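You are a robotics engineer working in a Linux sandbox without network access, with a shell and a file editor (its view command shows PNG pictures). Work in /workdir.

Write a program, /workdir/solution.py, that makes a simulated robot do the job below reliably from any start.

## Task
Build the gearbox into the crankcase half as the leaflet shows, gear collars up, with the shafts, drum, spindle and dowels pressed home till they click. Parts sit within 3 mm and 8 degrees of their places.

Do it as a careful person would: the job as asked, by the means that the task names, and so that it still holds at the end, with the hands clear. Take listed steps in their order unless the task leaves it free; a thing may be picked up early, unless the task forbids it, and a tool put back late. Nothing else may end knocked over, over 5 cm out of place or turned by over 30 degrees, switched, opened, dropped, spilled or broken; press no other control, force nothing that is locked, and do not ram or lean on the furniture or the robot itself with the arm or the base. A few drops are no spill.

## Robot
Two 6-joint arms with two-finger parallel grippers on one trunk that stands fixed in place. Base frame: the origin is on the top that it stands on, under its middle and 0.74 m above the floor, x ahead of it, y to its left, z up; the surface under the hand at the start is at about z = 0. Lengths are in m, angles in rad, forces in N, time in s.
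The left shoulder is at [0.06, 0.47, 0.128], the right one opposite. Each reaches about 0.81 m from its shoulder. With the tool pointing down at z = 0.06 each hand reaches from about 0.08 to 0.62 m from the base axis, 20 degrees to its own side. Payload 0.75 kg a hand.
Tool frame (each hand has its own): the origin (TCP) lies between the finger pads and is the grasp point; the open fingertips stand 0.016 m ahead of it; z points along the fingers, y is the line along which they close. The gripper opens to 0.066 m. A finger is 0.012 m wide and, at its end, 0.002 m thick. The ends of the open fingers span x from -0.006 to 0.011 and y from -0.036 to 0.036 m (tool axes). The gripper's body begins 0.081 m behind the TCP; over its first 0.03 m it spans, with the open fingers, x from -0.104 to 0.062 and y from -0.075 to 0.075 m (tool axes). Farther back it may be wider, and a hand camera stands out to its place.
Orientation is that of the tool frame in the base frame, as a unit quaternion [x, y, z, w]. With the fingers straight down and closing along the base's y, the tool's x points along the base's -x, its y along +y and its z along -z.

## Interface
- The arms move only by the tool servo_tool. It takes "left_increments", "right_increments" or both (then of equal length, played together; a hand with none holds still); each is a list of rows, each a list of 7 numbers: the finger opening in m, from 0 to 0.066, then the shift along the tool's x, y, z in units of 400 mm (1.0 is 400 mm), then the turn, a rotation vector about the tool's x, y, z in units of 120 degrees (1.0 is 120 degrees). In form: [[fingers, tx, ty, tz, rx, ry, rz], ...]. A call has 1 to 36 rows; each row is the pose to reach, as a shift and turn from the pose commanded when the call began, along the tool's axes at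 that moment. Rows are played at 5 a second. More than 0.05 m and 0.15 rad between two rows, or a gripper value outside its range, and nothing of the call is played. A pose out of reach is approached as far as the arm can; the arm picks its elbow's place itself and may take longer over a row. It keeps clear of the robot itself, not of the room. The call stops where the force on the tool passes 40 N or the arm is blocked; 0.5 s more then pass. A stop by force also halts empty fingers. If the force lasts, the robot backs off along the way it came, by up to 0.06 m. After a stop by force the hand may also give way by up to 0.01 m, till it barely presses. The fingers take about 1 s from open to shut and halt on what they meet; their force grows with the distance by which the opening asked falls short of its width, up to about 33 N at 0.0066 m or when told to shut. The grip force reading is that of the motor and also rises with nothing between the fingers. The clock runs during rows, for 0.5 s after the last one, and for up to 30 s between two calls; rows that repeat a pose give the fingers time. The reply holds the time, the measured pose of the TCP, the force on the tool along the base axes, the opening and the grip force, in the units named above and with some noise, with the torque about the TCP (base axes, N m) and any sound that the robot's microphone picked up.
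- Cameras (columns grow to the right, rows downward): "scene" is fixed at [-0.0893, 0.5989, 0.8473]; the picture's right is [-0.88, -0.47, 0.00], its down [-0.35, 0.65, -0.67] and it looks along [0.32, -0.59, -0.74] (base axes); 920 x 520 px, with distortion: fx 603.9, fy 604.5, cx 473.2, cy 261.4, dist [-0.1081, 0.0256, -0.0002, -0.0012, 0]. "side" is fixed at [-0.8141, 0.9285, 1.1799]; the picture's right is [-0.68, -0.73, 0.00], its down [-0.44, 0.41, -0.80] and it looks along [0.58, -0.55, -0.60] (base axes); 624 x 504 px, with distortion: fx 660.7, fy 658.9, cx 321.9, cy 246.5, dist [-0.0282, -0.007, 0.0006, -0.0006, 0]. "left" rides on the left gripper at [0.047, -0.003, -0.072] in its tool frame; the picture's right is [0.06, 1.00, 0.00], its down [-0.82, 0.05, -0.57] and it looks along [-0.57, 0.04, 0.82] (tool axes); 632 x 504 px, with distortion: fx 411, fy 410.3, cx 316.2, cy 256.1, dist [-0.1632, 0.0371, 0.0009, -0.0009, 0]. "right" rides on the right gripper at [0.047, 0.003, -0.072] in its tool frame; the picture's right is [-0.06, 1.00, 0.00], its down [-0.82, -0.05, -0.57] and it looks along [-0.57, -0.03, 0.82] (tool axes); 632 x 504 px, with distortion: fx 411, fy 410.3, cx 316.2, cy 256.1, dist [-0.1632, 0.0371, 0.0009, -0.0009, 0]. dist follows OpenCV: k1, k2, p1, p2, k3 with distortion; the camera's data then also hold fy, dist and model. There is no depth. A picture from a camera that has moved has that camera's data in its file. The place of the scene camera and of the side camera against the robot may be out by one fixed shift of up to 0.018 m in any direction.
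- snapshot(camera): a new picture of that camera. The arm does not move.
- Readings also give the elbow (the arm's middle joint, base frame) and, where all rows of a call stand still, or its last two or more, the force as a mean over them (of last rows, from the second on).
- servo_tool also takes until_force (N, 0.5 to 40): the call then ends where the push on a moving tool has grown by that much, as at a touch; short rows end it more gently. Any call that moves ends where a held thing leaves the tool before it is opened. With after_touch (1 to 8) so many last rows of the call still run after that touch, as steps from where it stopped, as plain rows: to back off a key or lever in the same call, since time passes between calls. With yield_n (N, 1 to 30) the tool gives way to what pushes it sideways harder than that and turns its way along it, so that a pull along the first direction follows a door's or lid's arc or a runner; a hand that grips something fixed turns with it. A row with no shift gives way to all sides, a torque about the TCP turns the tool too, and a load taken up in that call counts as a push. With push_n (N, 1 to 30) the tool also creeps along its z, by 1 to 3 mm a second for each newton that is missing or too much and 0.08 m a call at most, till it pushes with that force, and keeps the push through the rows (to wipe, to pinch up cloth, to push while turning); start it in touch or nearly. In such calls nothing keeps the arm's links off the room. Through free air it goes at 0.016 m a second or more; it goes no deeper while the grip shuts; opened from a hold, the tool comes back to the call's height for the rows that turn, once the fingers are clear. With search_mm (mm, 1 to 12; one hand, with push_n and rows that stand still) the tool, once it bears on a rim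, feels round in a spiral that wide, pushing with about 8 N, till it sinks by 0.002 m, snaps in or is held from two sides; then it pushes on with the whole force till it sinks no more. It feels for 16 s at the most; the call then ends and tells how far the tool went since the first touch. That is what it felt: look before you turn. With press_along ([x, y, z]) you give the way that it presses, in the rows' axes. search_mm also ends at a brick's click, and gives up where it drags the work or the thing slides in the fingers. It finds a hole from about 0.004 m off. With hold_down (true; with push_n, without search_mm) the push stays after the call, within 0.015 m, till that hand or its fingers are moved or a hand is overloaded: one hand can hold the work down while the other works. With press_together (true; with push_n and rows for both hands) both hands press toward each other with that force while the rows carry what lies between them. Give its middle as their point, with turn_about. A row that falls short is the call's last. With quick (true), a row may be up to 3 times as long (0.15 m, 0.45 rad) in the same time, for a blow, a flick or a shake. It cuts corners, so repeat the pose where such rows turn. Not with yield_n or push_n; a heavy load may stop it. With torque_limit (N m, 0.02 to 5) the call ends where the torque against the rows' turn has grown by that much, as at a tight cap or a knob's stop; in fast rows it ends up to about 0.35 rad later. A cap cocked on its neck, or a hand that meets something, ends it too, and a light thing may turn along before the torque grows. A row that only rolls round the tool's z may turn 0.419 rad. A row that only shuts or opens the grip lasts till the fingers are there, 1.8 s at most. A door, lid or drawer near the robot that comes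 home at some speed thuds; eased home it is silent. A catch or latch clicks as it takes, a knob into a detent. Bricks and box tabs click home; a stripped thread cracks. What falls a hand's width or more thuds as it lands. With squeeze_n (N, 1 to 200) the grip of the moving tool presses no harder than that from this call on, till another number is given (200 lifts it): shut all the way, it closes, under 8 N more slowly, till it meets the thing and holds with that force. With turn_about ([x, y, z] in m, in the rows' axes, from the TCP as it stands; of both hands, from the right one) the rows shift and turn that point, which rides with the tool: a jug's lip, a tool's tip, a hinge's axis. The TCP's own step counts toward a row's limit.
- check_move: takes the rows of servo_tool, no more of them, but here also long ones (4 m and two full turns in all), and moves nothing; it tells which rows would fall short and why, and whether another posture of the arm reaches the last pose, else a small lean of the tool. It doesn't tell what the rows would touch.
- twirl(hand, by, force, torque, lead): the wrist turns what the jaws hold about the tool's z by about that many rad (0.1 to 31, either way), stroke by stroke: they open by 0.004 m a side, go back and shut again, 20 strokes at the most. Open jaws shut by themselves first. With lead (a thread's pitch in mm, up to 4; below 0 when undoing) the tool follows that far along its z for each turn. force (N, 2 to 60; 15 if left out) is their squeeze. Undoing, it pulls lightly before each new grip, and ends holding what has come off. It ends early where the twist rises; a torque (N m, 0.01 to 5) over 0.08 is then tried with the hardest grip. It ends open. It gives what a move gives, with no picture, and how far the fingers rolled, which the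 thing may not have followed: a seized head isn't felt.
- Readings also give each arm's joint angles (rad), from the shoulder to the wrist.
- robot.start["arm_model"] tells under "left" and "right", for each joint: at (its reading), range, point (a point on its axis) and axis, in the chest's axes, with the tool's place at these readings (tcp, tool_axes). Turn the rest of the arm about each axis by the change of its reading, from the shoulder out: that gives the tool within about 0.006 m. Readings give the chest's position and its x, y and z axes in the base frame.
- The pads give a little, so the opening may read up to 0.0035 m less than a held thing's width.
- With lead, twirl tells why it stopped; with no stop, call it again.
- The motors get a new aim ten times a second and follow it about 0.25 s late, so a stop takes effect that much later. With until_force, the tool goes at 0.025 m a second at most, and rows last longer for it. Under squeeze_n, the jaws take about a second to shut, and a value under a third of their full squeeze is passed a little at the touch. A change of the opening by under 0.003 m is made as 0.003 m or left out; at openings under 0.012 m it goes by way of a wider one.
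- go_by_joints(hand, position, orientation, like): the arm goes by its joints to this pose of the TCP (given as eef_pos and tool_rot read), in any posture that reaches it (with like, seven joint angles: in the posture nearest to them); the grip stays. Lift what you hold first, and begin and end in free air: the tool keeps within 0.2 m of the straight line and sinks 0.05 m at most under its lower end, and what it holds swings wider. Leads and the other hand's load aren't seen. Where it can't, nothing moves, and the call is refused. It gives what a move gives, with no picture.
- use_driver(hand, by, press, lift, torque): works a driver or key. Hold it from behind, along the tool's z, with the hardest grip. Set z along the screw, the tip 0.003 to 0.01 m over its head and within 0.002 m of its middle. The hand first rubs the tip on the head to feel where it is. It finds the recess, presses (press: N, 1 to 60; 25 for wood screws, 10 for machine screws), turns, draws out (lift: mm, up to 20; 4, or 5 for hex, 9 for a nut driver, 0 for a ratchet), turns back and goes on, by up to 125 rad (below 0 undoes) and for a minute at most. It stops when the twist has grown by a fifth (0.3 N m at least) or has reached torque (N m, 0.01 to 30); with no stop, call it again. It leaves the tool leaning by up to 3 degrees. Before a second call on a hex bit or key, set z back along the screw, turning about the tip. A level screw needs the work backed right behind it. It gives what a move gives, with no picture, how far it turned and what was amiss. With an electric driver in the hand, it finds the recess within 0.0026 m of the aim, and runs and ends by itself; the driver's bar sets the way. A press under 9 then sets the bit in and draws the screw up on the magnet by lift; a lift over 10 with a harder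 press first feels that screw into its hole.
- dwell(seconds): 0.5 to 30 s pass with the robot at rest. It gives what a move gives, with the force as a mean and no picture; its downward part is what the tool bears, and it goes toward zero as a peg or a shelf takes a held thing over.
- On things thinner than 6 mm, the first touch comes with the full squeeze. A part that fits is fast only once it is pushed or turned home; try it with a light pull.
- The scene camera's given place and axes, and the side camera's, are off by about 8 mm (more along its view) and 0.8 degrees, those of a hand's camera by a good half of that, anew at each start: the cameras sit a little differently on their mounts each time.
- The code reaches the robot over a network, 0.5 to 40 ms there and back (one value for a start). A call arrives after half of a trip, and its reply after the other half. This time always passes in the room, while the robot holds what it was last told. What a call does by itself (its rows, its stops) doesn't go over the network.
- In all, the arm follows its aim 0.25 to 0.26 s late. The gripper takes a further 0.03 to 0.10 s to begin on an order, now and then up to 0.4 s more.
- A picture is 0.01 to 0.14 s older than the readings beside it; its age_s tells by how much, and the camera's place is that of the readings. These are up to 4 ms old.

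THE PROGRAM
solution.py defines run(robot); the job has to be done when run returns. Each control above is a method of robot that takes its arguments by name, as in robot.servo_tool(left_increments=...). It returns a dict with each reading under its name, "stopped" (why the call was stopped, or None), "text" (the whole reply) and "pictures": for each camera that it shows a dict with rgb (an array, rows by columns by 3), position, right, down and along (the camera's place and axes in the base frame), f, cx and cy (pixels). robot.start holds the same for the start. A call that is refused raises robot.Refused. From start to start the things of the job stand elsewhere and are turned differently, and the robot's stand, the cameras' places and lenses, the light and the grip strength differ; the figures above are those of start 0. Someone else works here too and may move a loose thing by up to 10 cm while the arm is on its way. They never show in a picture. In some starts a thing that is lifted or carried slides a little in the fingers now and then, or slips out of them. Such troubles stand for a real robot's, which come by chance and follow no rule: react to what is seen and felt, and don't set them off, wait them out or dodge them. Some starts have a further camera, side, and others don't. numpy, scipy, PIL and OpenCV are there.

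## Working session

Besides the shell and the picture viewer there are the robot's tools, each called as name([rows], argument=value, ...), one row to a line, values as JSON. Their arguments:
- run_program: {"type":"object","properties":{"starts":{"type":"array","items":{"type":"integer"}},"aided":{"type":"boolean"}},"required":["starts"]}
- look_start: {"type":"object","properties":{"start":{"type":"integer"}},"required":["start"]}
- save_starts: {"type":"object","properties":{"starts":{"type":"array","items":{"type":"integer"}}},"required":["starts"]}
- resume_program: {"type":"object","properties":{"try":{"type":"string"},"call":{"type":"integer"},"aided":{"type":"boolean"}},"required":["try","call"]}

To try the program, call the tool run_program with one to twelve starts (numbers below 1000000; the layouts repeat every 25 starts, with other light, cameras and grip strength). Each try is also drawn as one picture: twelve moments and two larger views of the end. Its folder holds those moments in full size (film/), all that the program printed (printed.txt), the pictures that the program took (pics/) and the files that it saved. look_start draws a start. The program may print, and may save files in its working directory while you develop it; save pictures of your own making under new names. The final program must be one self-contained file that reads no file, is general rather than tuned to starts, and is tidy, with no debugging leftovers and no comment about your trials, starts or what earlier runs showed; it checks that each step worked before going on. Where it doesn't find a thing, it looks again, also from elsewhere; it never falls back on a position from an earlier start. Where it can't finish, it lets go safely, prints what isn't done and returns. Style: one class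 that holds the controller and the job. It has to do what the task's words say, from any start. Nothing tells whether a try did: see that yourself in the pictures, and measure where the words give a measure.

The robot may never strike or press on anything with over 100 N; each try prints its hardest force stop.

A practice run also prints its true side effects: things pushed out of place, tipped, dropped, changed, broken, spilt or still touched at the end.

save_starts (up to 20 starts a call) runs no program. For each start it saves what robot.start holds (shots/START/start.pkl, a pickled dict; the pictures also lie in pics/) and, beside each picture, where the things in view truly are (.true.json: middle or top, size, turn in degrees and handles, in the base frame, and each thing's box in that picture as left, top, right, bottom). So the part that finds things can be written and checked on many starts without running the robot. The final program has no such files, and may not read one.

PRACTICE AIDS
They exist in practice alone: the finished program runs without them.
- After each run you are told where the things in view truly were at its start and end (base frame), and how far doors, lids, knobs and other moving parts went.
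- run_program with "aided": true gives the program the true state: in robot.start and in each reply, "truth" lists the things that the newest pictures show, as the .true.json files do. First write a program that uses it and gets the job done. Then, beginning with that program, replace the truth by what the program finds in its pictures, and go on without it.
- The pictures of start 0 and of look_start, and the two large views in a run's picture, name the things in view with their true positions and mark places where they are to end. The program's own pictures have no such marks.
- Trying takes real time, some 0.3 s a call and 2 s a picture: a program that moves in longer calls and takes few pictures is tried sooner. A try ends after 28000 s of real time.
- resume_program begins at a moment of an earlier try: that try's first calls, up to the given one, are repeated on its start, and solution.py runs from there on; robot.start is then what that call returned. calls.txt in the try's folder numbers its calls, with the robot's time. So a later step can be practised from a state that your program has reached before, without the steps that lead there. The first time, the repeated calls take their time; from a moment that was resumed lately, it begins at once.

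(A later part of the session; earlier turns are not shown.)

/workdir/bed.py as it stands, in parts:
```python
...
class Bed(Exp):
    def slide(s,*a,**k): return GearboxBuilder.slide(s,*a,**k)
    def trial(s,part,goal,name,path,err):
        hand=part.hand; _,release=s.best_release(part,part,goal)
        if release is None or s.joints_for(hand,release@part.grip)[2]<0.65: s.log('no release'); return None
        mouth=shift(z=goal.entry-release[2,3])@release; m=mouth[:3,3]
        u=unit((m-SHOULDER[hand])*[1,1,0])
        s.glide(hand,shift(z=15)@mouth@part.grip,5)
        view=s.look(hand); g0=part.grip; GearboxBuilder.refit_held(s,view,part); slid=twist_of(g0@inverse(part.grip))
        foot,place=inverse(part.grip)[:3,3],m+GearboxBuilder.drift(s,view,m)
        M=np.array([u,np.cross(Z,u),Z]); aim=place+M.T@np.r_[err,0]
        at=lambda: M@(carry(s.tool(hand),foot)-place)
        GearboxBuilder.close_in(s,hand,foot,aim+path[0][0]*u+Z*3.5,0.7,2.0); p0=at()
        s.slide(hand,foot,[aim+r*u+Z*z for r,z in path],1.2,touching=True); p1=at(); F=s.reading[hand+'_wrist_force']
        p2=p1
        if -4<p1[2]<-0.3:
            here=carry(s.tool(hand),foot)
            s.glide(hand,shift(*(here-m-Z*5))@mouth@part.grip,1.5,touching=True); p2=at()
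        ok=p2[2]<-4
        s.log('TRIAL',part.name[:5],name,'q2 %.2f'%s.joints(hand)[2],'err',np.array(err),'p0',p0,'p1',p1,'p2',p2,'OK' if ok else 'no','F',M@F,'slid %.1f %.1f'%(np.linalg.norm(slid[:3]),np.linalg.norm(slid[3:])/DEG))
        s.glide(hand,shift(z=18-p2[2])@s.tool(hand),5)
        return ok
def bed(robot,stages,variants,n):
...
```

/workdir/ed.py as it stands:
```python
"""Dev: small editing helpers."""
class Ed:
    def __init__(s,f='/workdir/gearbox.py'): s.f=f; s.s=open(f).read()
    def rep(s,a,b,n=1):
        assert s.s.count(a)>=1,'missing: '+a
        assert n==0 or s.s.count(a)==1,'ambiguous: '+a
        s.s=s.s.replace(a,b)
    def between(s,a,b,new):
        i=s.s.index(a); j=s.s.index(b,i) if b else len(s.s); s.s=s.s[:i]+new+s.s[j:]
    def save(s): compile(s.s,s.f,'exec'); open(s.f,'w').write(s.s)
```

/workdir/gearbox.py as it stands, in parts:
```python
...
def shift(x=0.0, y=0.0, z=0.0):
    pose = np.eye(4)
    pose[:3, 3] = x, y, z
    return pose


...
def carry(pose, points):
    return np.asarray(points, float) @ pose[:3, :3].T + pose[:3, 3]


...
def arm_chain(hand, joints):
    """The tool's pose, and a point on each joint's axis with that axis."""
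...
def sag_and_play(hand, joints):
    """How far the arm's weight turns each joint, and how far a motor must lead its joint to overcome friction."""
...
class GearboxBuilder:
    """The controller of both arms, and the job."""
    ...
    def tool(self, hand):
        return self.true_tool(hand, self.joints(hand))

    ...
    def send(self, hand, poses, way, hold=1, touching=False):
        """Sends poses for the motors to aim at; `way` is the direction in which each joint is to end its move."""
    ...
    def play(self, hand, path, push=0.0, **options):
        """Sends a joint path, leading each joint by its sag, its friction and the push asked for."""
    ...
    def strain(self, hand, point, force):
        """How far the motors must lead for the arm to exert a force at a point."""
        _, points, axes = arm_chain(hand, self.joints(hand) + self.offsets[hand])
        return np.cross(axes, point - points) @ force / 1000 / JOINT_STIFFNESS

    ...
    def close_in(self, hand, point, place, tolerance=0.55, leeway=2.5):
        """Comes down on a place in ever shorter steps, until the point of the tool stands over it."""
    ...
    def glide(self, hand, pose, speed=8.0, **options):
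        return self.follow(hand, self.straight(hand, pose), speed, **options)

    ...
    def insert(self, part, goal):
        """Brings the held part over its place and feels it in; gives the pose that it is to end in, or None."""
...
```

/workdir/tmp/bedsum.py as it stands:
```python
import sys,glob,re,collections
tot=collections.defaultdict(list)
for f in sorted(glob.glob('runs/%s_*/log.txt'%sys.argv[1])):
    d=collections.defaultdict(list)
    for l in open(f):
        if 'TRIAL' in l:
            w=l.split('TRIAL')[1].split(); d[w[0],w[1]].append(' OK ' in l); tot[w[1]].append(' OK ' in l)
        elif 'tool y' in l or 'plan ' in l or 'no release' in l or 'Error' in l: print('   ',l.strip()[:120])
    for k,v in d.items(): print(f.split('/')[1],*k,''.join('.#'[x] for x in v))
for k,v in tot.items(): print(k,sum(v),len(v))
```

run_program(starts=[2,6,4,8])

```text
start 2: the program ran to its end; ended at 762 s after 507 calls; force stops 0; side effects: none; picture: runs/037_start2/film.png
truly, at the start (base frame, m): largest countershaft gear middle [0.177, -0.093, 0.008], turned 113.0 degrees; large countershaft gear middle [0.22, -0.19, 0.008], turned -56.0 degrees; small countershaft gear middle [0.213, -0.34, 0.008], turned -80.0 degrees; smallest countershaft gear middle [0.512, -0.389, 0.007], turned 168.0 degrees; small mainshaft gear middle [0.273, -0.112, 0.008], turned 51.0 degrees; medium mainshaft gear middle [0.276, 0.243, 0.008], turned -151.0 degrees; large mainshaft gear middle [0.229, 0.085, 0.007], turned 102.0 degrees; kick pinion middle [0.587, 0.268, 0.005], turned -76.0 degrees; shift fork middle [0.118, 0.295, 0.008], turned -55.0 degrees; shift fork middle [0.521, 0.005, 0.008], turned -123.0 degrees; thrust washer middle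 [0.408, -0.262, 0.025], turned -101.0 degrees; thrust washer middle [0.398, -0.317, 0.025], turned -101.0 degrees; oil strainer middle [0.351, -0.317, 0.033], turned -101.0 degrees; mainshaft middle [0.464, 0.343, 0.051], turned -97.0 degrees; countershaft middle [0.458, 0.293, 0.051], turned -97.0 degrees; shift drum middle [0.151, 0.088, 0.015], turned -58.0 degrees
truly, at the end (base frame, m): largest countershaft gear middle [0.177, -0.093, 0.008], turned 113.0 degrees; large countershaft gear middle [0.22, -0.19, 0.008], turned -56.0 degrees; small countershaft gear middle [0.213, -0.34, 0.008], turned -80.0 degrees; smallest countershaft gear middle [0.512, -0.389, 0.007], turned 168.0 degrees; small mainshaft gear middle [0.273, -0.112, 0.008], turned 51.0 degrees; medium mainshaft gear middle [0.276, 0.243, 0.008], turned -151.0 degrees; large mainshaft gear middle [0.229, 0.085, 0.007], turned 102.0 degrees; kick pinion middle [0.587, 0.268, 0.005], turned -76.0 degrees; shift fork middle [0.118, 0.295, 0.008], turned -55.0 degrees; shift fork middle [0.521, 0.005, 0.008], turned -123.0 degrees; thrust washer middle [0.408, -0.262, 0.025], turned -101.0 degrees; thrust washer middle [0.398, -0.317, 0.025], turned -101.0 degrees; oil strainer middle [0.351, -0.317, 0.033], turned -101.0 degrees; mainshaft middle [0.462, 0.343, 0.051], turned -96.0 degrees; countershaft middle [0.448, 0.287, 0.052], turned -130.0 degrees; shift drum middle [0.151, 0.088, 0.015], turned -58.0 degrees

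start 6: the program ran to its end; ended at 738 s after 488 calls; force stops 0; side effects: none; picture: runs/037_start6/film.png
truly, at the start (base frame, m): largest countershaft gear middle [0.219, -0.204, 0.008], turned 96.0 degrees; large countershaft gear middle [0.105, -0.031, 0.008], turned 88.0 degrees; small countershaft gear middle [0.315, -0.359, 0.008], turned 63.0 degrees; smallest countershaft gear middle [0.568, -0.325, 0.007], turned 1.0 degrees; small mainshaft gear middle [0.219, 0.176, 0.008], turned -155.0 degrees; medium mainshaft gear middle [0.305, 0.198, 0.008], turned -120.0 degrees; large mainshaft gear middle [0.27, 0.315, 0.007], turned -94.0 degrees; kick pinion middle [0.194, 0.253, 0.005], turned 144.0 degrees; shift fork middle [0.163, 0.043, 0.008], turned -90.0 degrees; shift fork middle [0.084, 0.071, 0.008], turned -20.0 degrees; thrust washer middle [0.448, -0.202, 0.025], turned -90.0 degrees; thrust washer middle [0.448, -0.258, 0.025], turned -90.0 degrees; oil strainer middle [0.402, -0.266, 0.033], turned -90.0 degrees; mainshaft middle [0.43, 0.356, 0.051], turned -89.0 degrees; countershaft middle [0.431, 0.306, 0.051], turned -89.0 degrees; shift drum middle [0.421, 0.095, 0.023], turned 141.0 degrees
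truly, at the end (base frame, m): largest countershaft gear middle [0.219, -0.204, 0.008], turned 96.0 degrees; large countershaft gear middle [0.105, -0.031, 0.008], turned 88.0 degrees; small countershaft gear middle [0.315, -0.359, 0.008], turned 63.0 degrees; smallest countershaft gear middle [0.568, -0.325, 0.007], turned 1.0 degrees; small mainshaft gear middle [0.219, 0.176, 0.008], turned -155.0 degrees; medium mainshaft gear middle [0.305, 0.198, 0.008], turned -120.0 degrees; large mainshaft gear middle [0.27, 0.315, 0.007], turned -94.0 degrees; kick pinion middle [0.194, 0.253, 0.005], turned 144.0 degrees; shift fork middle [0.163, 0.043, 0.008], turned -90.0 degrees; shift fork middle [0.085, 0.073, 0.008], turned -18.0 degrees; thrust washer middle [0.448, -0.202, 0.025], turned -90.0 degrees; thrust washer middle [0.448, -0.258, 0.025], turned -90.0 degrees; oil strainer middle [0.402, -0.266, 0.033], turned -90.0 degrees; mainshaft middle [0.43, 0.356, 0.051], turned -89.0 degrees; countershaft middle [0.431, 0.306, 0.051], turned -89.0 degrees; shift drum middle [0.421, 0.095, 0.023], turned 141.0 degrees

start 4: the program ran to its end; ended at 643 s after 346 calls; force stops 0; side effects: none; picture: runs/037_start4/film.png
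truly, at the start (base frame, m): largest countershaft gear middle [0.332, -0.308, 0.008], turned 134.0 degrees; large countershaft gear middle [0.142, -0.192, 0.008], turned 57.0 degrees; small countershaft gear middle [0.223, -0.292, 0.008], turned 37.0 degrees; smallest countershaft gear middle [0.519, -0.453, 0.007], turned -6.0 degrees; small mainshaft gear middle [0.522, 0.003, 0.008], turned -145.0 degrees; medium mainshaft gear middle [0.17, 0.215, 0.008], turned 105.0 degrees; large mainshaft gear middle [0.24, 0.017, 0.007], turned -37.0 degrees; kick pinion middle [0.259, 0.267, 0.005], turned -24.0 degrees; shift fork middle [0.3, 0.142, 0.008], turned -1.0 degrees; shift fork middle [0.592, 0.24, 0.008], turned 145.0 degrees; thrust washer middle [0.523, -0.273, 0.025], turned -100.0 degrees; thrust washer middle [0.513, -0.328, 0.025], turned -100.0 degrees; oil strainer middle [0.466, -0.328, 0.033], turned -100.0 degrees; mainshaft middle [0.513, 0.301, 0.051], turned -108.0 degrees; countershaft middle [0.498, 0.253, 0.051], turned -108.0 degrees; shift drum middle [0.141, -0.021, 0.015], turned 175.0 degrees
truly, at the end (base frame, m): largest countershaft gear middle [0.332, -0.308, 0.008], turned 134.0 degrees; large countershaft gear middle [0.142, -0.192, 0.008], turned 57.0 degrees; small countershaft gear middle [0.223, -0.292, 0.008], turned 37.0 degrees; smallest countershaft gear middle [0.519, -0.453, 0.007], turned -6.0 degrees; small mainshaft gear middle [0.522, 0.003, 0.008], turned -145.0 degrees; medium mainshaft gear middle [0.17, 0.215, 0.008], turned 105.0 degrees; large mainshaft gear middle [0.24, 0.017, 0.007], turned -37.0 degrees; kick pinion middle [0.259, 0.267, 0.005], turned -24.0 degrees; shift fork middle [0.3, 0.142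, 0.008], turned -1.0 degrees; shift fork middle [0.592, 0.24, 0.008], turned 145.0 degrees; thrust washer middle [0.523, -0.273, 0.025], turned -100.0 degrees; thrust washer middle [0.513, -0.328, 0.025], turned -100.0 degrees; oil strainer middle [0.466, -0.328, 0.033], turned -100.0 degrees; mainshaft middle [0.513, 0.301, 0.051], turned -108.0 degrees; countershaft middle [0.498, 0.253, 0.051], turned -108.0 degrees; shift drum middle [0.141, -0.021, 0.015], turned 175.0 degrees
nd, self.straight(hand, pose), speed, **options)
           ~~~~~~~~~~~^^^^^^^^^^^^^^^^^^^^^^^^^^^^^^^^^^^^^^^^^^^^^^^^^^^
  File "/workdir/gearbox.py", line 901, in follow
    stopped = self.play(hand, piece, **options)
  File "/workdir/exp.py", line 63, in play
    r=super().play(h,path,**k)
  File "/workdir/gearbox.py", line 846, in play
    return self.send(hand, poses, way, **options)
           ~~~~~~~~~^^^^^^^^^^^^^^^^^^^^^^^^^^^^^
  File "/workdir/gearbox.py", line 835, in send
    raise InterruptedError(f"the {self.held.name} has slipped")
InterruptedError: the case dowel has slipped

start 8: the program ran to its end; ended at 773 s after 502 calls; force stops 3, the hardest at 46 N; side effects: none; picture: runs/037_start8/film.png
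truly, at the start (base frame, m): largest countershaft gear middle [0.201, -0.053, 0.008], turned -20.0 degrees; large countershaft gear middle [0.152, -0.152, 0.008], turned -160.0 degrees; small countershaft gear middle [0.178, -0.352, 0.008], turned -29.0 degrees; smallest countershaft gear middle [0.227, 0.071, 0.007], turned -176.0 degrees; small mainshaft gear middle [0.17, 0.254, 0.008], turned 75.0 degrees; medium mainshaft gear middle [0.344, 0.261, 0.008], turned 92.0 degrees; large mainshaft gear middle [0.266, 0.157, 0.007], turned -134.0 degrees; kick pinion middle [0.485, 0.222, 0.005], turned -160.0 degrees; shift fork middle [0.297, 0.353, 0.008], turned -121.0 degrees; shift fork middle [0.114, 0.076, 0.008], turned 168.0 degrees; thrust washer middle [0.474, -0.267, 0.025], turned -72.0 degrees; thrust washer middle [0.491, -0.321, 0.025], turned -72.0 degrees; oil strainer middle [0.45, -0.343, 0.033], turned -72.0 degrees; mainshaft middle [0.411, 0.348, 0.051], turned -87.0 degrees; countershaft middle [0.413, 0.298, 0.051], turned -87.0 degrees; shift drum middle [0.058, 0.28, 0.015], turned 12.0 degrees
truly, at the end (base frame, m): largest countershaft gear middle [0.201, -0.053, 0.008], turned -20.0 degrees; large countershaft gear middle [0.152, -0.152, 0.008], turned -160.0 degrees; small countershaft gear middle [0.178, -0.352, 0.008], turned -29.0 degrees; smallest countershaft gear middle [0.227, 0.071, 0.007], turned -176.0 degrees; small mainshaft gear middle [0.17, 0.254, 0.008], turned 75.0 degrees; medium mainshaft gear middle [0.344, 0.261, 0.008], turned 92.0 degrees; large mainshaft gear middle [0.266, 0.157, 0.007], turned -134.0 degrees; kick pinion middle [0.485, 0.222, 0.005], turned -160.0 degrees; shift fork middle [0.297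, 0.353, 0.008], turned -121.0 degrees; shift fork middle [0.114, 0.076, 0.008], turned 168.0 degrees; thrust washer middle [0.474, -0.267, 0.025], turned -72.0 degrees; thrust washer middle [0.491, -0.321, 0.025], turned -72.0 degrees; oil strainer middle [0.45, -0.343, 0.033], turned -72.0 degrees; mainshaft middle [0.411, 0.348, 0.051], turned -87.0 degrees; countershaft middle [0.413, 0.298, 0.051], turned -87.0 degrees; shift drum middle [0.058, 0.289, 0.015], turned 98.0 degrees
```

```bash
cd /workdir; python tmp/bedsum.py 037; for s in 2 6 4 8; do echo == $s;  grep -h TRIAL runs/037_start$s/log.txt | grep -v " OK " | cut -d' ' -f5- | cut -c1-150 | head -22; done
```

```text
    [61 83s] plan countershaft [458.3 294.4  50. ] cost 3.1 left (60, 30) to [373.6 -39.1  28.5] 1s
    [75 98s] tool y . u -0.09614641284250901
037_start2 count A ..#..#....
037_start2 count B ..#..##.##
037_start2 count C ...#..##.#
037_start2 count D #..#....#.
    [62 89s] plan case dowel [ 305.7 -452.3    5. ] cost 7.8 right (-59, 45) to [319.1  20.7  45. ] 4s
    [80 105s] tool y . u -0.35887088055768485
    raise InterruptedError(f"the {self.held.name} has slipped")
    InterruptedError: the case dowel has slipped
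037_start4 case A ......#
037_start4 case B ..##..#
037_start4 case C ###..#
037_start4 case D ......
    [62 86s] plan shift fork [83.4 71.9  8. ] cost 14.5 right (150, 50) to [361.  -15.9  66. ] 0s
    [75 101s] tool y . u 0.6363939350060792
037_start6 shift A ...##.....
037_start6 shift B ##.##..##.
037_start6 shift C #..##....#
037_start6 shift D ##..#..#..
    [62 83s] plan shift drum [ 51.6 284.2  15. ] cost 5.1 left (-167, 55) to [439.3 -11.9  28.3] 4s
    [77 99s] tool y . u 0.6817595668171674
037_start8 shift A #.........
037_start8 shift B ..##..#..#
037_start8 shift C #.###.#...
037_start8 shift D ...#..#...
A 6 37
B 18 37
C 17 36
D 9 36
== 2
A q2 1.30 err [-1.  -0.6] p0 [-2.5 -0.9  3.5] p1 [ 1.4 -1.5 -0.6] p2 [ 2.4 -1.3 -0.6] no F [ 1.1 -0.7  4.2] slid 0.2 0.2
B q2 1.33 err [-1.  -0.6] p0 [-0.9 -0.4  3.7] p1 [ 0.7 -1.4 -0.8] p2 [ 3.3 -0.9 -0.1] no F [-4.5 -1.4  0.4] slid 0.9 1.2
C q2 1.33 err [-1.  -0.6] p0 [-0.9  0.8  3.3] p1 [ 0.4 -0.9 -2. ] p2 [ 5.  -0.8 -0.3] no F [-6.  -0.3  1.5] slid 0.2 0.1
A q2 1.40 err [ 1.3 -1.2] p0 [-0.  -1.   3.7] p1 [ 0.8 -1.3 -1.7] p2 [ 0.5 -0.9 -3.8] no F [ 1.4 -0.9  3.1] slid 0.1 0.2
B q2 1.37 err [ 1.3 -1.2] p0 [ 2.7 -0.5  4.1] p1 [ 1.8 -2.1 -0.6] p2 [ 1.8 -1.4 -1.1] no F [-10.3   0.6   1.6] slid 1.1 1.1
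C q2 1.35 err [ 1.3 -1.2] p0 [ 2.  -0.4  4.3] p1 [ 2.9 -0.5 -0.8] p2 [ 4.  -0.5 -0.9] no F [-4.1  0.4  4.8] slid 0.0 0.0
D q2 1.40 err [ 1.3 -1.2] p0 [ 1.8 -2.   4.2] p1 [ 1.7 -1.  -1.3] p2 [ 4.2 -1.  -1. ] no F [-9.8 -1.1  2.9] slid 2.1 2.4
C q2 1.46 err [0.4 0.7] p0 [-0.2  1.   3.2] p1 [4.  1.2 0.3] p2 [4.  1.2 0.3] no F [-5.7 -0.6  3. ] slid 0.3 0.4
D q2 1.43 err [0.4 0.7] p0 [0.2 0.4 5.3] p1 [ 2.2 -1.1 -1. ] p2 [ 4.4 -0.5 -0.9] no F [-8.7  1.   3.1] slid 0.7 0.5
A q2 1.51 err [-1.2 -1.3] p0 [-2.3 -0.6  2.7] p1 [ 1.3 -2.1 -0.5] p2 [ 5.8 -2.   0.1] no F [ 1.7 -1.1  2.4] slid 3.6 4.6
B q2 1.51 err [-1.2 -1.3] p0 [-1.3  0.9  3.7] p1 [ 1.2 -3.1  0.4] p2 [ 1.2 -3.1  0.4] no F [-6.4  0.7  3.1] slid 0.2 0.2
A q2 1.46 err [-0.9  0.5] p0 [-1.9 -0.3  3.5] p1 [-0.6 -0.5 -0.8] p2 [ 0.1 -0.6 -1.6] no F [ 2.5 -0.3  2.6] slid 0.2 0.9
B q2 1.50 err [-0.9  0.5] p0 [-1.2  0.2  5.2] p1 [-1.9  1.   0.5] p2 [-1.9  1.   0.5] no F [-10.7  -1.2   3.4] slid 0.5 0.3
C q2 1.45 err [-0.9  0.5] p0 [-0.5  0.4  3. ] p1 [ 1.2  1.2 -0.5] p2 [ 2.6  0.6 -0.3] no F [-2.6 -1.2  1.1] slid 0.1 0.1
D q2 1.50 err [-0.9  0.5] p0 [-0.8  0.6  3.7] p1 [0.  2.3 0.3] p2 [0.  2.3 0.3] no F [-2.1  0.7  3.7] slid 0.1 0.1
C q2 1.44 err [ 0.2 -1. ] p0 [ 0.1 -2.1  3. ] p1 [ 1.1 -0.3 -1.2] p2 [ 1.4 -0.7 -1.4] no F [-4.2  0.8  1.2] slid 0.3 0.2
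D q2 1.48 err [ 0.2 -1. ] p0 [ 0.  -1.3  4.2] p1 [ 0.8 -3.3  0.1] p2 [ 0.8 -3.3  0.1] no F [-4.6 -0.7  2.6] slid 0.1 0.1
A q2 1.47 err [-0.3  0.5] p0 [-1.5  0.9  4.3] p1 [0.3 2.  0.1] p2 [0.3 2.  0.1] no F [0.2 1.1 6.2] slid 0.5 0.3
D q2 1.40 err [-0.3  0.5] p0 [-0.6  0.5  3.4] p1 [ 0.5 -0.2 -1.3] p2 [ 0.7 -0.8 -3.7] no F [-5.1 -1.2  1.6] slid 0.4 0.3
A q2 1.38 err [-0.3  0.4] p0 [-1.5  0.5  3.3] p1 [ 1.7 -0.2 -0.8] p2 [ 2.5 -0.4 -1. ] no F [1.  0.6 2.5] slid 0.2 0.2
B q2 1.43 err [-0.3  0.4] p0 [-0.4  0.4  5.1] p1 [-1.1  1.1  0.4] p2 [-1.1  1.1  0.4] no F [-11.1  -0.7   3.2] slid 1.0 1.2
D q2 1.35 err [-0.3  0.4] p0 [-1.1 -1.4  2.7] p1 [ 1.5 -0.  -1.1] p2 [ 3.6 -0.5 -0.4] no F [-11.5  -0.6   3.1] slid 1.7 2.4
== 6
A q2 1.67 err [ 0.2 -0.5] p0 [-0.3 -0.2  5.2] p1 [ 0.5 -0.9 -0.4] p2 [ 1.2 -2.1 -3.2] no F [ 2.  -0.6  6.3] slid 0.4 1.0
A q2 1.67 err [-0.5 -0.4] p0 [-2.  -1.2  3.6] p1 [ 0.9 -0.2  0.2] p2 [ 0.9 -0.2  0.2] no F [-4.1 -1.   3.6] slid 0.1 0.1
C q2 1.66 err [-0.5 -0.4] p0 [-0.8 -0.7  2. ] p1 [ 0.1 -1.6 -0.6] p2 [ 1.  -1.9 -3.8] no F [-4.4 -0.8  3.2] slid 0.0 0.1
A q2 1.67 err [1.9 0.4] p0 [ 0.7 -0.2  3.4] p1 [2.5 0.  1. ] p2 [2.5 0.  1. ] no F [-0.  -1.9  4.4] slid 0.2 0.1
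B q2 1.66 err [1.9 0.4] p0 [1.7 0.8 4.6] p1 [2.3 1.1 1.3] p2 [2.3 1.1 1.3] no F [-7.4 -1.1  5.6] slid 0.0 0.1
C q2 1.67 err [1.9 0.4] p0 [3.  0.3 5. ] p1 [ 2.7 -1.5  0. ] p2 [ 2.7 -1.5  0. ] no F [-8.5 -0.9  4.7] slid 0.1 0.1
D q2 1.66 err [1.9 0.4] p0 [1.4 0.5 3.6] p1 [5.  0.9 1.2] p2 [5.  0.9 1.2] no F [-1.1  1.4  7.5] slid 0.1 0.1
D q2 1.67 err [ 0.7 -0.5] p0 [ 1.3 -0.6  4. ] p1 [ 1.2 -1.3 -0.1] p2 [ 1.2 -1.3 -0.1] no F [-7.3  0.   6.2] slid 0.1 0.1
A q2 1.76 err [-1.8  1.1] p0 [-2.4  1.2  4.4] p1 [-1.9 -0.2  1.3] p2 [-1.9 -0.2  1.3] no F [-2.   0.3  9.1] slid 0.2 0.5
B q2 1.74 err [-1.8  1.1] p0 [-1.6  1.1  5.5] p1 [-0.7 -1.2  0.8] p2 [-0.7 -1.2  0.8] no F [-5.9 -1.3  2.8] slid 0.1 0.2
C q2 1.73 err [-1.8  1.1] p0 [-1.1  1.6  4.3] p1 [-0.2 -1.1  0.2] p2 [-0.2 -1.1  0.2] no F [0.8 0.4 3.4] slid 0.1 0.1
D q2 1.76 err [-1.8  1.1] p0 [-1.9  1.1  5.4] p1 [-1.6  1.1  1.3] p2 [-1.6  1.1  1.3] no F [-6.2 -0.1  7.3] slid 0.1 0.2
A q2 1.73 err [-2.   1.4] p0 [-2.7  1.5  2.9] p1 [-0.4  0.6  1.6] p2 [-0.4  0.6  1.6] no F [ 1.9 -0.2  3.7] slid 0.0 0.1
B q2 1.73 err [-2.   1.4] p0 [-2.1  0.5  3.9] p1 [-0.3  0.7  1.8] p2 [-0.3  0.7  1.8] no F [-8.5 -1.2  4.5] slid 0.0 0.0
C q2 1.73 err [-2.   1.4] p0 [-2.3  1.6  2.8] p1 [-2.   2.4  1.3] p2 [-2.   2.4  1.3] no F [-3.9  0.1  6. ] slid 0.0 0.1
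D q2 1.73 err [-2.   1.4] p0 [-1.8  1.9  1.9] p1 [-1.   2.4  1.4] p2 [-1.   2.4  1.4] no F [-2.6  0.9  4.7] slid 0.1 0.1
A q2 1.72 err [1.3 0.9] p0 [0.8 1.1 3.3] p1 [ 0.2 -0.1  0.2] p2 [ 0.2 -0.1  0.2] no F [ 2.6 -0.2  3.5] slid 0.1 0.1
C q2 1.73 err [1.3 0.9] p0 [2.  0.8 2.6] p1 [ 2.9 -1.2  0.5] p2 [ 2.9 -1.2  0.5] no F [-9.2 -1.4  3.8] slid 0.0 0.1
A q2 1.74 err [-1.8 -0.9] p0 [-3.1 -0.9  5.2] p1 [-1.9 -1.3  1.1] p2 [-1.9 -1.3  1.1] no F [-2.8 -0.2  6.9] slid 0.0 0.1
C q2 1.72 err [-1.8 -0.9] p0 [-1.9 -0.9  2.6] p1 [-0.  -1.2 -0.6] p2 [ 1.  -1.4 -3.9] no F [-6.  -1.   2.6] slid 0.1 0.2
D q2 1.74 err [-1.8 -0.9] p0 [-1.9 -1.   4.1] p1 [ 0.  -1.2 -0.1] p2 [ 0.  -1.2 -0.1] no F [ 0.2 -0.3  3.4] slid 0.1 0.1
A q2 1.71 err [ 1.4 -0.2] p0 [ 0.2 -0.2  4.5] p1 [ 2.  -0.8 -0.2] p2 [ 2.  -0.8 -0.2] no F [-1.5 -0.8  7. ] slid 0.1 0.1
== 4
 A q2 1.52 err [1.8 0. ] p0 [0.3 0.4 2.3] p1 [ 0.5  0.3 -1.7] p2 [ 0.3  0.5 -1.9] no F [-2.9 -0.1  5.8] slid 1.0 0.1
 B q2 1.71 err [1.8 0. ] p0 [ 2.2 -1.6  4.5] p1 [ 1.7  0.3 -0.3] p2 [ 2.2  0.2 -0.3] no F [-13.1  -0.2   5.8] slid 0.5 0.2
 D q2 1.84 err [1.8 0. ] p0 [ 1.5 -0.1  3.8] p1 [ 2.2 -0.8  1.2] p2 [ 2.2 -0.8  1.2] no F [-7.2  1.7  7. ] slid 2.4 6.5
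 A q2 1.58 err [ 1.9 -1.3] p0 [ 0.4 -1.6  3. ] p1 [ 4.3 -1.1  2.8] p2 [ 4.3 -1.1  2.8] no F [-3.1 -0.7  7.4] slid 1.5 2.6
 B q2 1.78 err [ 1.9 -1.3] p0 [ 1.3 -2.   3.2] p1 [ 4.5 -0.1  3. ] p2 [ 4.5 -0.1  3. ] no F [-9.3 -0.1  7. ] slid 2.5 5.2
 D q2 1.62 err [ 1.9 -1.3] p0 [ 1.5 -1.2  5.3] p1 [ 3.7 -0.7  2.5] p2 [ 3.7 -0.7  2.5] no F [-4.8 -0.3  7.4] slid 1.0 2.9
 A q2 1.58 err [ 0.4 -0.4] p0 [-0.2 -0.5  5. ] p1 [ 0.2 -0.3  1.5] p2 [ 0.2 -0.3  1.5] no F [-1.  -0.5  7.7] slid 1.0 2.7
 D q2 1.53 err [ 0.4 -0.4] p0 [ 0.5 -0.7  3.2] p1 [ 2.9 -1.5  2. ] p2 [ 2.9 -1.5  2. ] no F [-5.1 -1.2  6.1] slid 0.6 1.6
 A q2 1.80 err [ 1.2 -1. ] p0 [ 0.6 -0.6  5. ] p1 [ 1.2 -0.8  1.5] p2 [ 1.2 -0.8  1.5] no F [-4.4  1.3  8.6] slid 0.4 0.1
 C q2 1.83 err [ 1.2 -1. ] p0 [1.3 0.3 3.6] p1 [ 3.6 -0.2  2.4] p2 [ 3.6 -0.2  2.4] no F [-9.2 -0.1  6.9] slid 3.1 8.6
 D q2 1.72 err [ 1.2 -1. ] p0 [ 0.5 -2.8  3.1] p1 [4.4 1.  2.5] p2 [4.4 1.  2.5] no F [-5.8  0.1  4.4] slid 0.7 1.3
 A q2 1.77 err [1.5 0.1] p0 [0.4 0.6 5.3] p1 [2.8 2.  2.1] p2 [2.8 2.  2.1] no F [-0.8  0.   8.6] slid 0.1 0.3
 B q2 1.59 err [1.5 0.1] p0 [ 1.5 -0.2  4.1] p1 [5.  0.2 2.5] p2 [5.  0.2 2.5] no F [-8.5  1.2  4.8] slid 0.1 0.1
 C q2 1.60 err [1.5 0.1] p0 [ 1.3 -1.   4. ] p1 [ 4.7 -0.9  2.3] p2 [ 4.7 -0.9  2.3] no F [-3.9  0.2  4.9] slid 0.0 0.0
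 D q2 1.62 err [1.5 0.1] p0 [1.5 0.1 5.1] p1 [ 3.4 -0.3  2.6] p2 [ 3.4 -0.3  2.6] no F [-3.3 -0.7  7.8] slid 0.1 0.2
 A q2 1.77 err [ 1.6 -0.1] p0 [ 0.1 -0.1  5.1] p1 [1.7 0.1 1.2] p2 [1.7 0.1 1.2] no F [-3.8  0.5  7.5] slid 0.3 0.6
 B q2 1.63 err [ 1.6 -0.1] p0 [-0.5 -0.3  0.3] p1 [ 0.   0.5 -1.8] p2 [ 1.5  1.6 -3.5] no F [-12.3   1.1   5.3] slid 1.1 3.0
 D q2 1.83 err [ 1.6 -0.1] p0 [1.8 0.4 3.4] p1 [ 3.8 -1.   2. ] p2 [ 3.8 -1.   2. ] no F [-6.2  1.1  4.9] slid 0.3 0.7
== 8
B q2 1.12 err [-0.7  1.5] p0 [-0.7  1.8  4.9] p1 [0.6 0.5 0.3] p2 [0.6 0.5 0.3] no F [ 0.6 -0.9  0.9] slid 1.0 0.3
D q2 1.19 err [-0.7  1.5] p0 [-1.1  1.9  5.5] p1 [-0.7  0.2 -3.4] p2 [-1.   0.2 -3.4] no F [10.1 -2.6 -1. ] slid 2.0 0.6
A q2 1.05 err [-0.7  0.9] p0 [-2.7  1.6  1.6] p1 [ 0.5  0.3 -0.5] p2 [ 3.4 -0.  -0.1] no F [-2.2  0.1  2.3] slid 2.2 0.6
B q2 1.15 err [-0.7  0.9] p0 [-0.3  1.3  4.3] p1 [ 2.4  1.2 -0.4] p2 [ 4.4  0.9 -1.2] no F [-8.5  1.  -1.7] slid 2.2 0.6
C q2 1.18 err [-0.7  0.9] p0 [-0.1  1.1  5.1] p1 [ 0.   0.9 -2.4] p2 [-0.4  0.6 -2.5] no F [-1.7 -0.3  2.1] slid 0.2 0.2
D q2 1.03 err [-0.7  0.9] p0 [-0.8  0.9  3.7] p1 [-1.   2.9 -1.8] p2 [-0.3  3.4 -2. ] no F [-3.2 -0.7  4. ] slid 1.5 1.6
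A q2 1.14 err [ 1.5 -0.3] p0 [-0.2 -0.6  3.2] p1 [ 0.9 -0.8 -3.8] p2 [-0.1 -0.7 -3.4] no F [ 6.1 -1.8 -0.2] slid 0.2 0.1
D q2 0.97 err [ 1.5 -0.3] p0 [ 1.5 -2.   2.5] p1 [ 3.6 -1.1 -0.6] p2 [ 5.2 -1.2 -0.5] no F [ 7.1 -1.8  2.4] slid 2.7 3.6
A q2 1.03 err [-0.2 -0.4] p0 [-1.  -0.6  3.6] p1 [-1.7 -1.6 -3. ] p2 [-2.6 -1.2 -2.5] no F [13.7 -2.5  0.8] slid 0.3 0.1
A q2 0.85 err [-1.6 -0.1] p0 [-2.1 -0.4  3.9] p1 [-1.2  0.6 -2.9] p2 [-0.8  0.5 -3.1] no F [ 9.9 -1.5  1.7] slid 0.8 1.0
B q2 0.85 err [-1.6 -0.1] p0 [-2.1  0.1  4. ] p1 [-0.8  0.5 -2.9] p2 [-0.6  0.5 -3. ] no F [ 0.  -0.3  1.1] slid 0.1 0.0
D q2 0.79 err [-1.6 -0.1] p0 [-1.3 -0.3  3.8] p1 [ 0.  -0.6 -3.1] p2 [ 1.4 -0.6 -2.9] no F [ 6.7 -0.8 -0.7] slid 3.2 2.4
A q2 0.78 err [-1.  -0.7] p0 [-2.6 -0.8  2.9] p1 [-0.4 -1.6 -2.4] p2 [ 1.6 -1.1 -3.8] no F [ 7.9 -1.5 -0.2] slid 0.4 0.3
B q2 0.77 err [-1.  -0.7] p0 [-0.5 -0.7  4.4] p1 [ 0.9 -0.5 -3.8] p2 [ 3.4 -0.  -2.1] no F [13.5 -2.4  2.3] slid 0.3 0.2
C q2 0.85 err [-1.  -0.7] p0 [-0.3 -0.7  2.8] p1 [-0.7 -0.4 -2.7] p2 [ 0.5 -0.3 -2.8] no F [11.4 -2.6  1.1] slid 3.7 3.2
D q2 0.85 err [-1.  -0.7] p0 [-1.2 -0.8  5. ] p1 [ 0.3 -2.4 -2.3] p2 [ 1.7 -2.6 -2.8] no F [11.3 -0.7 -0.9] slid 0.3 0.2
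A q2 0.92 err [-1.3 -0.9] p0 [-2.4 -0.8  4.1] p1 [-1.8 -2.4 -4. ] p2 [-3.3 -3.2 -3.7] no F [14.1 -3.4  1.7] slid 0.2 0.1
A q2 0.65 err [ 1.3 -0.2] p0 [ 0.5 -0.2  2.1] p1 [ 1.  -0.5 -2.5] p2 [ 2.2 -0.6 -2.5] no F [16.7 -2.6  3.1] slid 0.3 0.2
B q2 0.64 err [ 1.3 -0.2] p0 [ 1.3 -0.5  9.1] p1 [ 2.9  1.2 -2. ] p2 [5.5 1.  1.3] no F [ 0.9 -1.2 -1.6] slid 0.1 0.1
C q2 0.62 err [ 1.3 -0.2] p0 [ 1.5 -0.6  4.1] p1 [ 1.5 -0.2 -2.4] p2 [ 2.3  0.  -2.7] no F [ 9.5 -2.   3.3] slid 0.2 0.1
D q2 0.67 err [ 1.3 -0.2] p0 [ 1.6 -1.2  3.5] p1 [ 1.3  0.2 -2.9] p2 [ 1.3  0.2 -3.2] no F [10.5 -1.8  1. ] slid 0.3 0.1
A q2 0.68 err [-1.   0.3] p0 [-1.5  0.3  3.1] p1 [-1.9  0.4 -2.3] p2 [-1.9  0.1 -2.4] no F [18.8 -2.3  2.5] slid 0.3 0.1
```

```bash
cd /workdir; python - <<'EOF'
from ed import Ed
e=Ed('bed.py')
e.rep("""        GearboxBuilder.close_in(s,hand,foot,aim+path[0][0]*u+Z*3.5,0.7,2.0); p0=at()
        s.slide(hand,foot,[aim+r*u+Z*z for r,z in path],1.2,touching=True); p1=at(); F=s.reading[hand+'_wrist_force']
        p2=p1
        if -4<p1[2]<-0.3:
            here=carry(s.tool(hand),foot)
            s.glide(hand,shift(*(here-m-Z*5))@mouth@part.grip,1.5,touching=True); p2=at()
""","""        GearboxBuilder.close_in(s,hand,foot,aim+Z*3.5,0.7,2.0); p0=at()
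        s.slide(hand,foot,[aim-Z*1],1.2,touching=True); ps=[at()]
        forces,dither=path
        for force in forces:
            if ps[-1][2]<-4.5: break
            s.lean_on(hand,foot,force,dither*u); ps.append(at())
        p1,p2=' '.join(str(np.round(p,1)) for p in ps[:-1]),ps[-1]; F=s.reading[hand+'_wrist_force']
""")
e.rep("""    def trial(""","""    def lean_on(s,hand,point,force,side):
        joints=s.joints(hand); sag,play=sag_and_play(hand,joints); at=carry(s.tool(hand),point)
        lead=np.array([0,1,0,0,0,0])*play
        poses=[arm_chain(hand,joints-sag+lead+s.strain(hand,at,k*side-Z*force*f))[0] for f,k in ((0.5,0),(1,-1),(1,-1),(1,1),(1,1),(1,-1),(1,-1),(1,1),(1,1),(1,0))]
        s.send(hand,poses,np.zeros(6),touching=True)
    def trial(""")
e.rep("s.glide(hand,shift(z=18-p2[2])@s.tool(hand),5)","s.play(hand,[s.joints(hand)],touching=True); s.glide(hand,shift(z=18-p2[2])@s.tool(hand),5)")
e.save()
EOF
cat > solution.py <<'EOF'
import sys; sys.path.insert(0,'/workdir')
from bed import *
def run(robot):
    V={'F0':((4,7,10),0),'F2':((4,7,10),2.5),'F4':((5,8,11),4.5)}
    k=int(os.getcwd().split('start')[-1])
    bed(robot,{2:[1],3:[13],5:[0],6:[5],9:[13],8:[14],4:[17],7:[16]}[k],V,12)
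EOF
```

```text
(no output)
```

run_program(starts=[2,6,4,8])

```text
start 2: the program ran to its end; ended at 255 s after 136 calls; force stops 0; side effects: none; picture: runs/038_start2/film.png
truly, at the start (base frame, m): largest countershaft gear middle [0.177, -0.093, 0.008], turned 113.0 degrees; large countershaft gear middle [0.22, -0.19, 0.008], turned -56.0 degrees; small countershaft gear middle [0.213, -0.34, 0.008], turned -80.0 degrees; smallest countershaft gear middle [0.512, -0.389, 0.007], turned 168.0 degrees; small mainshaft gear middle [0.273, -0.112, 0.008], turned 51.0 degrees; medium mainshaft gear middle [0.276, 0.243, 0.008], turned -151.0 degrees; large mainshaft gear middle [0.229, 0.085, 0.007], turned 102.0 degrees; kick pinion middle [0.587, 0.268, 0.005], turned -76.0 degrees; shift fork middle [0.118, 0.295, 0.008], turned -55.0 degrees; shift fork middle [0.521, 0.005, 0.008], turned -123.0 degrees; thrust washer middle [0.408, -0.262, 0.025], turned -101.0 degrees; thrust washer middle [0.398, -0.317, 0.025], turned -101.0 degrees; oil strainer middle [0.351, -0.317, 0.033], turned -101.0 degrees; mainshaft middle [0.464, 0.343, 0.051], turned -97.0 degrees; countershaft middle [0.458, 0.293, 0.051], turned -97.0 degrees; shift drum middle [0.151, 0.088, 0.015], turned -58.0 degrees
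truly, at the end (base frame, m): largest countershaft gear middle [0.177, -0.093, 0.008], turned 113.0 degrees; large countershaft gear middle [0.22, -0.19, 0.008], turned -56.0 degrees; small countershaft gear middle [0.213, -0.34, 0.008], turned -80.0 degrees; smallest countershaft gear middle [0.512, -0.389, 0.007], turned 168.0 degrees; small mainshaft gear middle [0.273, -0.112, 0.008], turned 51.0 degrees; medium mainshaft gear middle [0.276, 0.243, 0.008], turned -151.0 degrees; large mainshaft gear middle [0.229, 0.085, 0.007], turned 102.0 degrees; kick pinion middle [0.587, 0.268, 0.005], turned -76.0 degrees; shift fork middle [0.118, 0.295, 0.008], turned -55.0 degrees; shift fork middle [0.521, 0.005, 0.008], turned -123.0 degrees; thrust washer middle [0.408, -0.262, 0.025], turned -101.0 degrees; thrust washer middle [0.398, -0.317, 0.025], turned -101.0 degrees; oil strainer middle [0.351, -0.317, 0.033], turned -101.0 degrees; mainshaft middle [0.462, 0.35, 0.051], turned -94.0 degrees; countershaft middle [0.456, 0.318, 0.05], turned -111.0 degrees; shift drum middle [0.151, 0.088, 0.015], turned -58.0 degrees

start 6: the program ran to its end; ended at 767 s after 508 calls; force stops 0; side effects: none; picture: runs/038_start6/film.png
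truly, at the start (base frame, m): largest countershaft gear middle [0.219, -0.204, 0.008], turned 96.0 degrees; large countershaft gear middle [0.105, -0.031, 0.008], turned 88.0 degrees; small countershaft gear middle [0.315, -0.359, 0.008], turned 63.0 degrees; smallest countershaft gear middle [0.568, -0.325, 0.007], turned 1.0 degrees; small mainshaft gear middle [0.219, 0.176, 0.008], turned -155.0 degrees; medium mainshaft gear middle [0.305, 0.198, 0.008], turned -120.0 degrees; large mainshaft gear middle [0.27, 0.315, 0.007], turned -94.0 degrees; kick pinion middle [0.194, 0.253, 0.005], turned 144.0 degrees; shift fork middle [0.163, 0.043, 0.008], turned -90.0 degrees; shift fork middle [0.084, 0.071, 0.008], turned -20.0 degrees; thrust washer middle [0.448, -0.202, 0.025], turned -90.0 degrees; thrust washer middle [0.448, -0.258, 0.025], turned -90.0 degrees; oil strainer middle [0.402, -0.266, 0.033], turned -90.0 degrees; mainshaft middle [0.43, 0.356, 0.051], turned -89.0 degrees; countershaft middle [0.431, 0.306, 0.051], turned -89.0 degrees; shift drum middle [0.421, 0.095, 0.023], turned 141.0 degrees
truly, at the end (base frame, m): largest countershaft gear middle [0.219, -0.204, 0.008], turned 96.0 degrees; large countershaft gear middle [0.105, -0.031, 0.008], turned 88.0 degrees; small countershaft gear middle [0.315, -0.359, 0.008], turned 63.0 degrees; smallest countershaft gear middle [0.568, -0.325, 0.007], turned 1.0 degrees; small mainshaft gear middle [0.219, 0.176, 0.008], turned -155.0 degrees; medium mainshaft gear middle [0.305, 0.198, 0.008], turned -120.0 degrees; large mainshaft gear middle [0.27, 0.315, 0.007], turned -94.0 degrees; kick pinion middle [0.194, 0.253, 0.005], turned 144.0 degrees; shift fork middle [0.163, 0.043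, 0.008], turned -90.0 degrees; shift fork middle [0.187, 0.052, 0.011], turned -71.0 degrees; thrust washer middle [0.448, -0.202, 0.025], turned -90.0 degrees; thrust washer middle [0.448, -0.258, 0.025], turned -90.0 degrees; oil strainer middle [0.402, -0.266, 0.033], turned -90.0 degrees; mainshaft middle [0.43, 0.356, 0.051], turned -89.0 degrees; countershaft middle [0.431, 0.306, 0.051], turned -89.0 degrees; shift drum middle [0.421, 0.095, 0.023], turned 141.0 degrees

start 4: the program ran to its end; ended at 419 s after 236 calls; force stops 0; side effects: none; picture: runs/038_start4/film.png
truly, at the start (base frame, m): largest countershaft gear middle [0.332, -0.308, 0.008], turned 134.0 degrees; large countershaft gear middle [0.142, -0.192, 0.008], turned 57.0 degrees; small countershaft gear middle [0.223, -0.292, 0.008], turned 37.0 degrees; smallest countershaft gear middle [0.519, -0.453, 0.007], turned -6.0 degrees; small mainshaft gear middle [0.522, 0.003, 0.008], turned -145.0 degrees; medium mainshaft gear middle [0.17, 0.215, 0.008], turned 105.0 degrees; large mainshaft gear middle [0.24, 0.017, 0.007], turned -37.0 degrees; kick pinion middle [0.259, 0.267, 0.005], turned -24.0 degrees; shift fork middle [0.3, 0.142, 0.008], turned -1.0 degrees; shift fork middle [0.592, 0.24, 0.008], turned 145.0 degrees; thrust washer middle [0.523, -0.273, 0.025], turned -100.0 degrees; thrust washer middle [0.513, -0.328, 0.025], turned -100.0 degrees; oil strainer middle [0.466, -0.328, 0.033], turned -100.0 degrees; mainshaft middle [0.513, 0.301, 0.051], turned -108.0 degrees; countershaft middle [0.498, 0.253, 0.051], turned -108.0 degrees; shift drum middle [0.141, -0.021, 0.015], turned 175.0 degrees
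truly, at the end (base frame, m): largest countershaft gear middle [0.332, -0.308, 0.008], turned 134.0 degrees; large countershaft gear middle [0.142, -0.192, 0.008], turned 57.0 degrees; small countershaft gear middle [0.223, -0.292, 0.008], turned 37.0 degrees; smallest countershaft gear middle [0.519, -0.453, 0.007], turned -6.0 degrees; small mainshaft gear middle [0.522, 0.003, 0.008], turned -145.0 degrees; medium mainshaft gear middle [0.17, 0.215, 0.008], turned 105.0 degrees; large mainshaft gear middle [0.24, 0.017, 0.007], turned -37.0 degrees; kick pinion middle [0.259, 0.267, 0.005], turned -24.0 degrees; shift fork middle [0.3, 0.142, 0.008], turned -1.0 degrees; shift fork middle [0.592, 0.24, 0.008], turned 145.0 degrees; thrust washer middle [0.523, -0.273, 0.025], turned -100.0 degrees; thrust washer middle [0.513, -0.328, 0.025], turned -100.0 degrees; oil strainer middle [0.466, -0.328, 0.033], turned -100.0 degrees; mainshaft middle [0.513, 0.301, 0.051], turned -108.0 degrees; countershaft middle [0.498, 0.253, 0.051], turned -108.0 degrees; shift drum middle [0.141, -0.021, 0.015], turned 175.0 degrees
ine 49, in <genexpr>
    if any(b.trial(part,goal,name,path,err) is None for name,path in variants.items()): break
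           ~~~~~~~^^^^^^^^^^^^^^^^^^^^^^^^^
  File "/workdir/bed.py", line 25, in trial
    s.lean_on(hand,foot,force,dither*u); ps.append(at())
    ~~~~~~~~~^^^^^^^^^^^^^^^^^^^^^^^^^^
  File "/workdir/bed.py", line 9, in lean_on
    s.send(hand,poses,np.zeros(6),touching=True)
    ~~~~~~^^^^^^^^^^^^^^^^^^^^^^^^^^^^^^^^^^^^^^
  File "/workdir/gearbox.py", line 835, in send
    raise InterruptedError(f"the {self.held.name} has slipped")
InterruptedError: the case dowel has slipped

start 8: the program ran to its end; ended at 617 s after 387 calls; force stops 0; side effects: gear case is still touched; gear drum is still touched; picture: runs/038_start8/film.png
truly, at the start (base frame, m): largest countershaft gear middle [0.201, -0.053, 0.008], turned -20.0 degrees; large countershaft gear middle [0.152, -0.152, 0.008], turned -160.0 degrees; small countershaft gear middle [0.178, -0.352, 0.008], turned -29.0 degrees; smallest countershaft gear middle [0.227, 0.071, 0.007], turned -176.0 degrees; small mainshaft gear middle [0.17, 0.254, 0.008], turned 75.0 degrees; medium mainshaft gear middle [0.344, 0.261, 0.008], turned 92.0 degrees; large mainshaft gear middle [0.266, 0.157, 0.007], turned -134.0 degrees; kick pinion middle [0.485, 0.222, 0.005], turned -160.0 degrees; shift fork middle [0.297, 0.353, 0.008], turned -121.0 degrees; shift fork middle [0.114, 0.076, 0.008], turned 168.0 degrees; thrust washer middle [0.474, -0.267, 0.025], turned -72.0 degrees; thrust washer middle [0.491, -0.321, 0.025], turned -72.0 degrees; oil strainer middle [0.45, -0.343, 0.033], turned -72.0 degrees; mainshaft middle [0.411, 0.348, 0.051], turned -87.0 degrees; countershaft middle [0.413, 0.298, 0.051], turned -87.0 degrees; shift drum middle [0.058, 0.28, 0.015],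 turned 12.0 degrees
truly, at the end (base frame, m): largest countershaft gear middle [0.201, -0.053, 0.008], turned -20.0 degrees; large countershaft gear middle [0.152, -0.152, 0.008], turned -160.0 degrees; small countershaft gear middle [0.178, -0.352, 0.008], turned -29.0 degrees; smallest countershaft gear middle [0.227, 0.071, 0.007], turned -176.0 degrees; small mainshaft gear middle [0.17, 0.254, 0.008], turned 75.0 degrees; medium mainshaft gear middle [0.344, 0.261, 0.008], turned 92.0 degrees; large mainshaft gear middle [0.266, 0.157, 0.007], turned -134.0 degrees; kick pinion middle [0.485, 0.222, 0.005], turned -160.0 degrees; shift fork middle [0.297, 0.353, 0.008], turned -121.0 degrees; shift fork middle [0.114, 0.076, 0.008], turned 168.0 degrees; thrust washer middle [0.474, -0.267, 0.025], turned -72.0 degrees; thrust washer middle [0.491, -0.321, 0.025], turned -72.0 degrees; oil strainer middle [0.45, -0.343, 0.033], turned -72.0 degrees; mainshaft middle [0.411, 0.348, 0.051], turned -87.0 degrees; countershaft middle [0.413, 0.298, 0.051], turned -87.0 degrees; shift drum middle [0.439, -0.021, 0.07], turned 169.0 degrees
nd, self.straight(hand, pose), speed, **options)
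           ~~~~~~~~~~~^^^^^^^^^^^^^^^^^^^^^^^^^^^^^^^^^^^^^^^^^^^^^^^^^^^
  File "/workdir/gearbox.py", line 901, in follow
    stopped = self.play(hand, piece, **options)
  File "/workdir/exp.py", line 63, in play
    r=super().play(h,path,**k)
  File "/workdir/gearbox.py", line 846, in play
    return self.send(hand, poses, way, **options)
           ~~~~~~~~~^^^^^^^^^^^^^^^^^^^^^^^^^^^^^
  File "/workdir/gearbox.py", line 835, in send
    raise InterruptedError(f"the {self.held.name} has slipped")
InterruptedError: the shift drum has slipped
```

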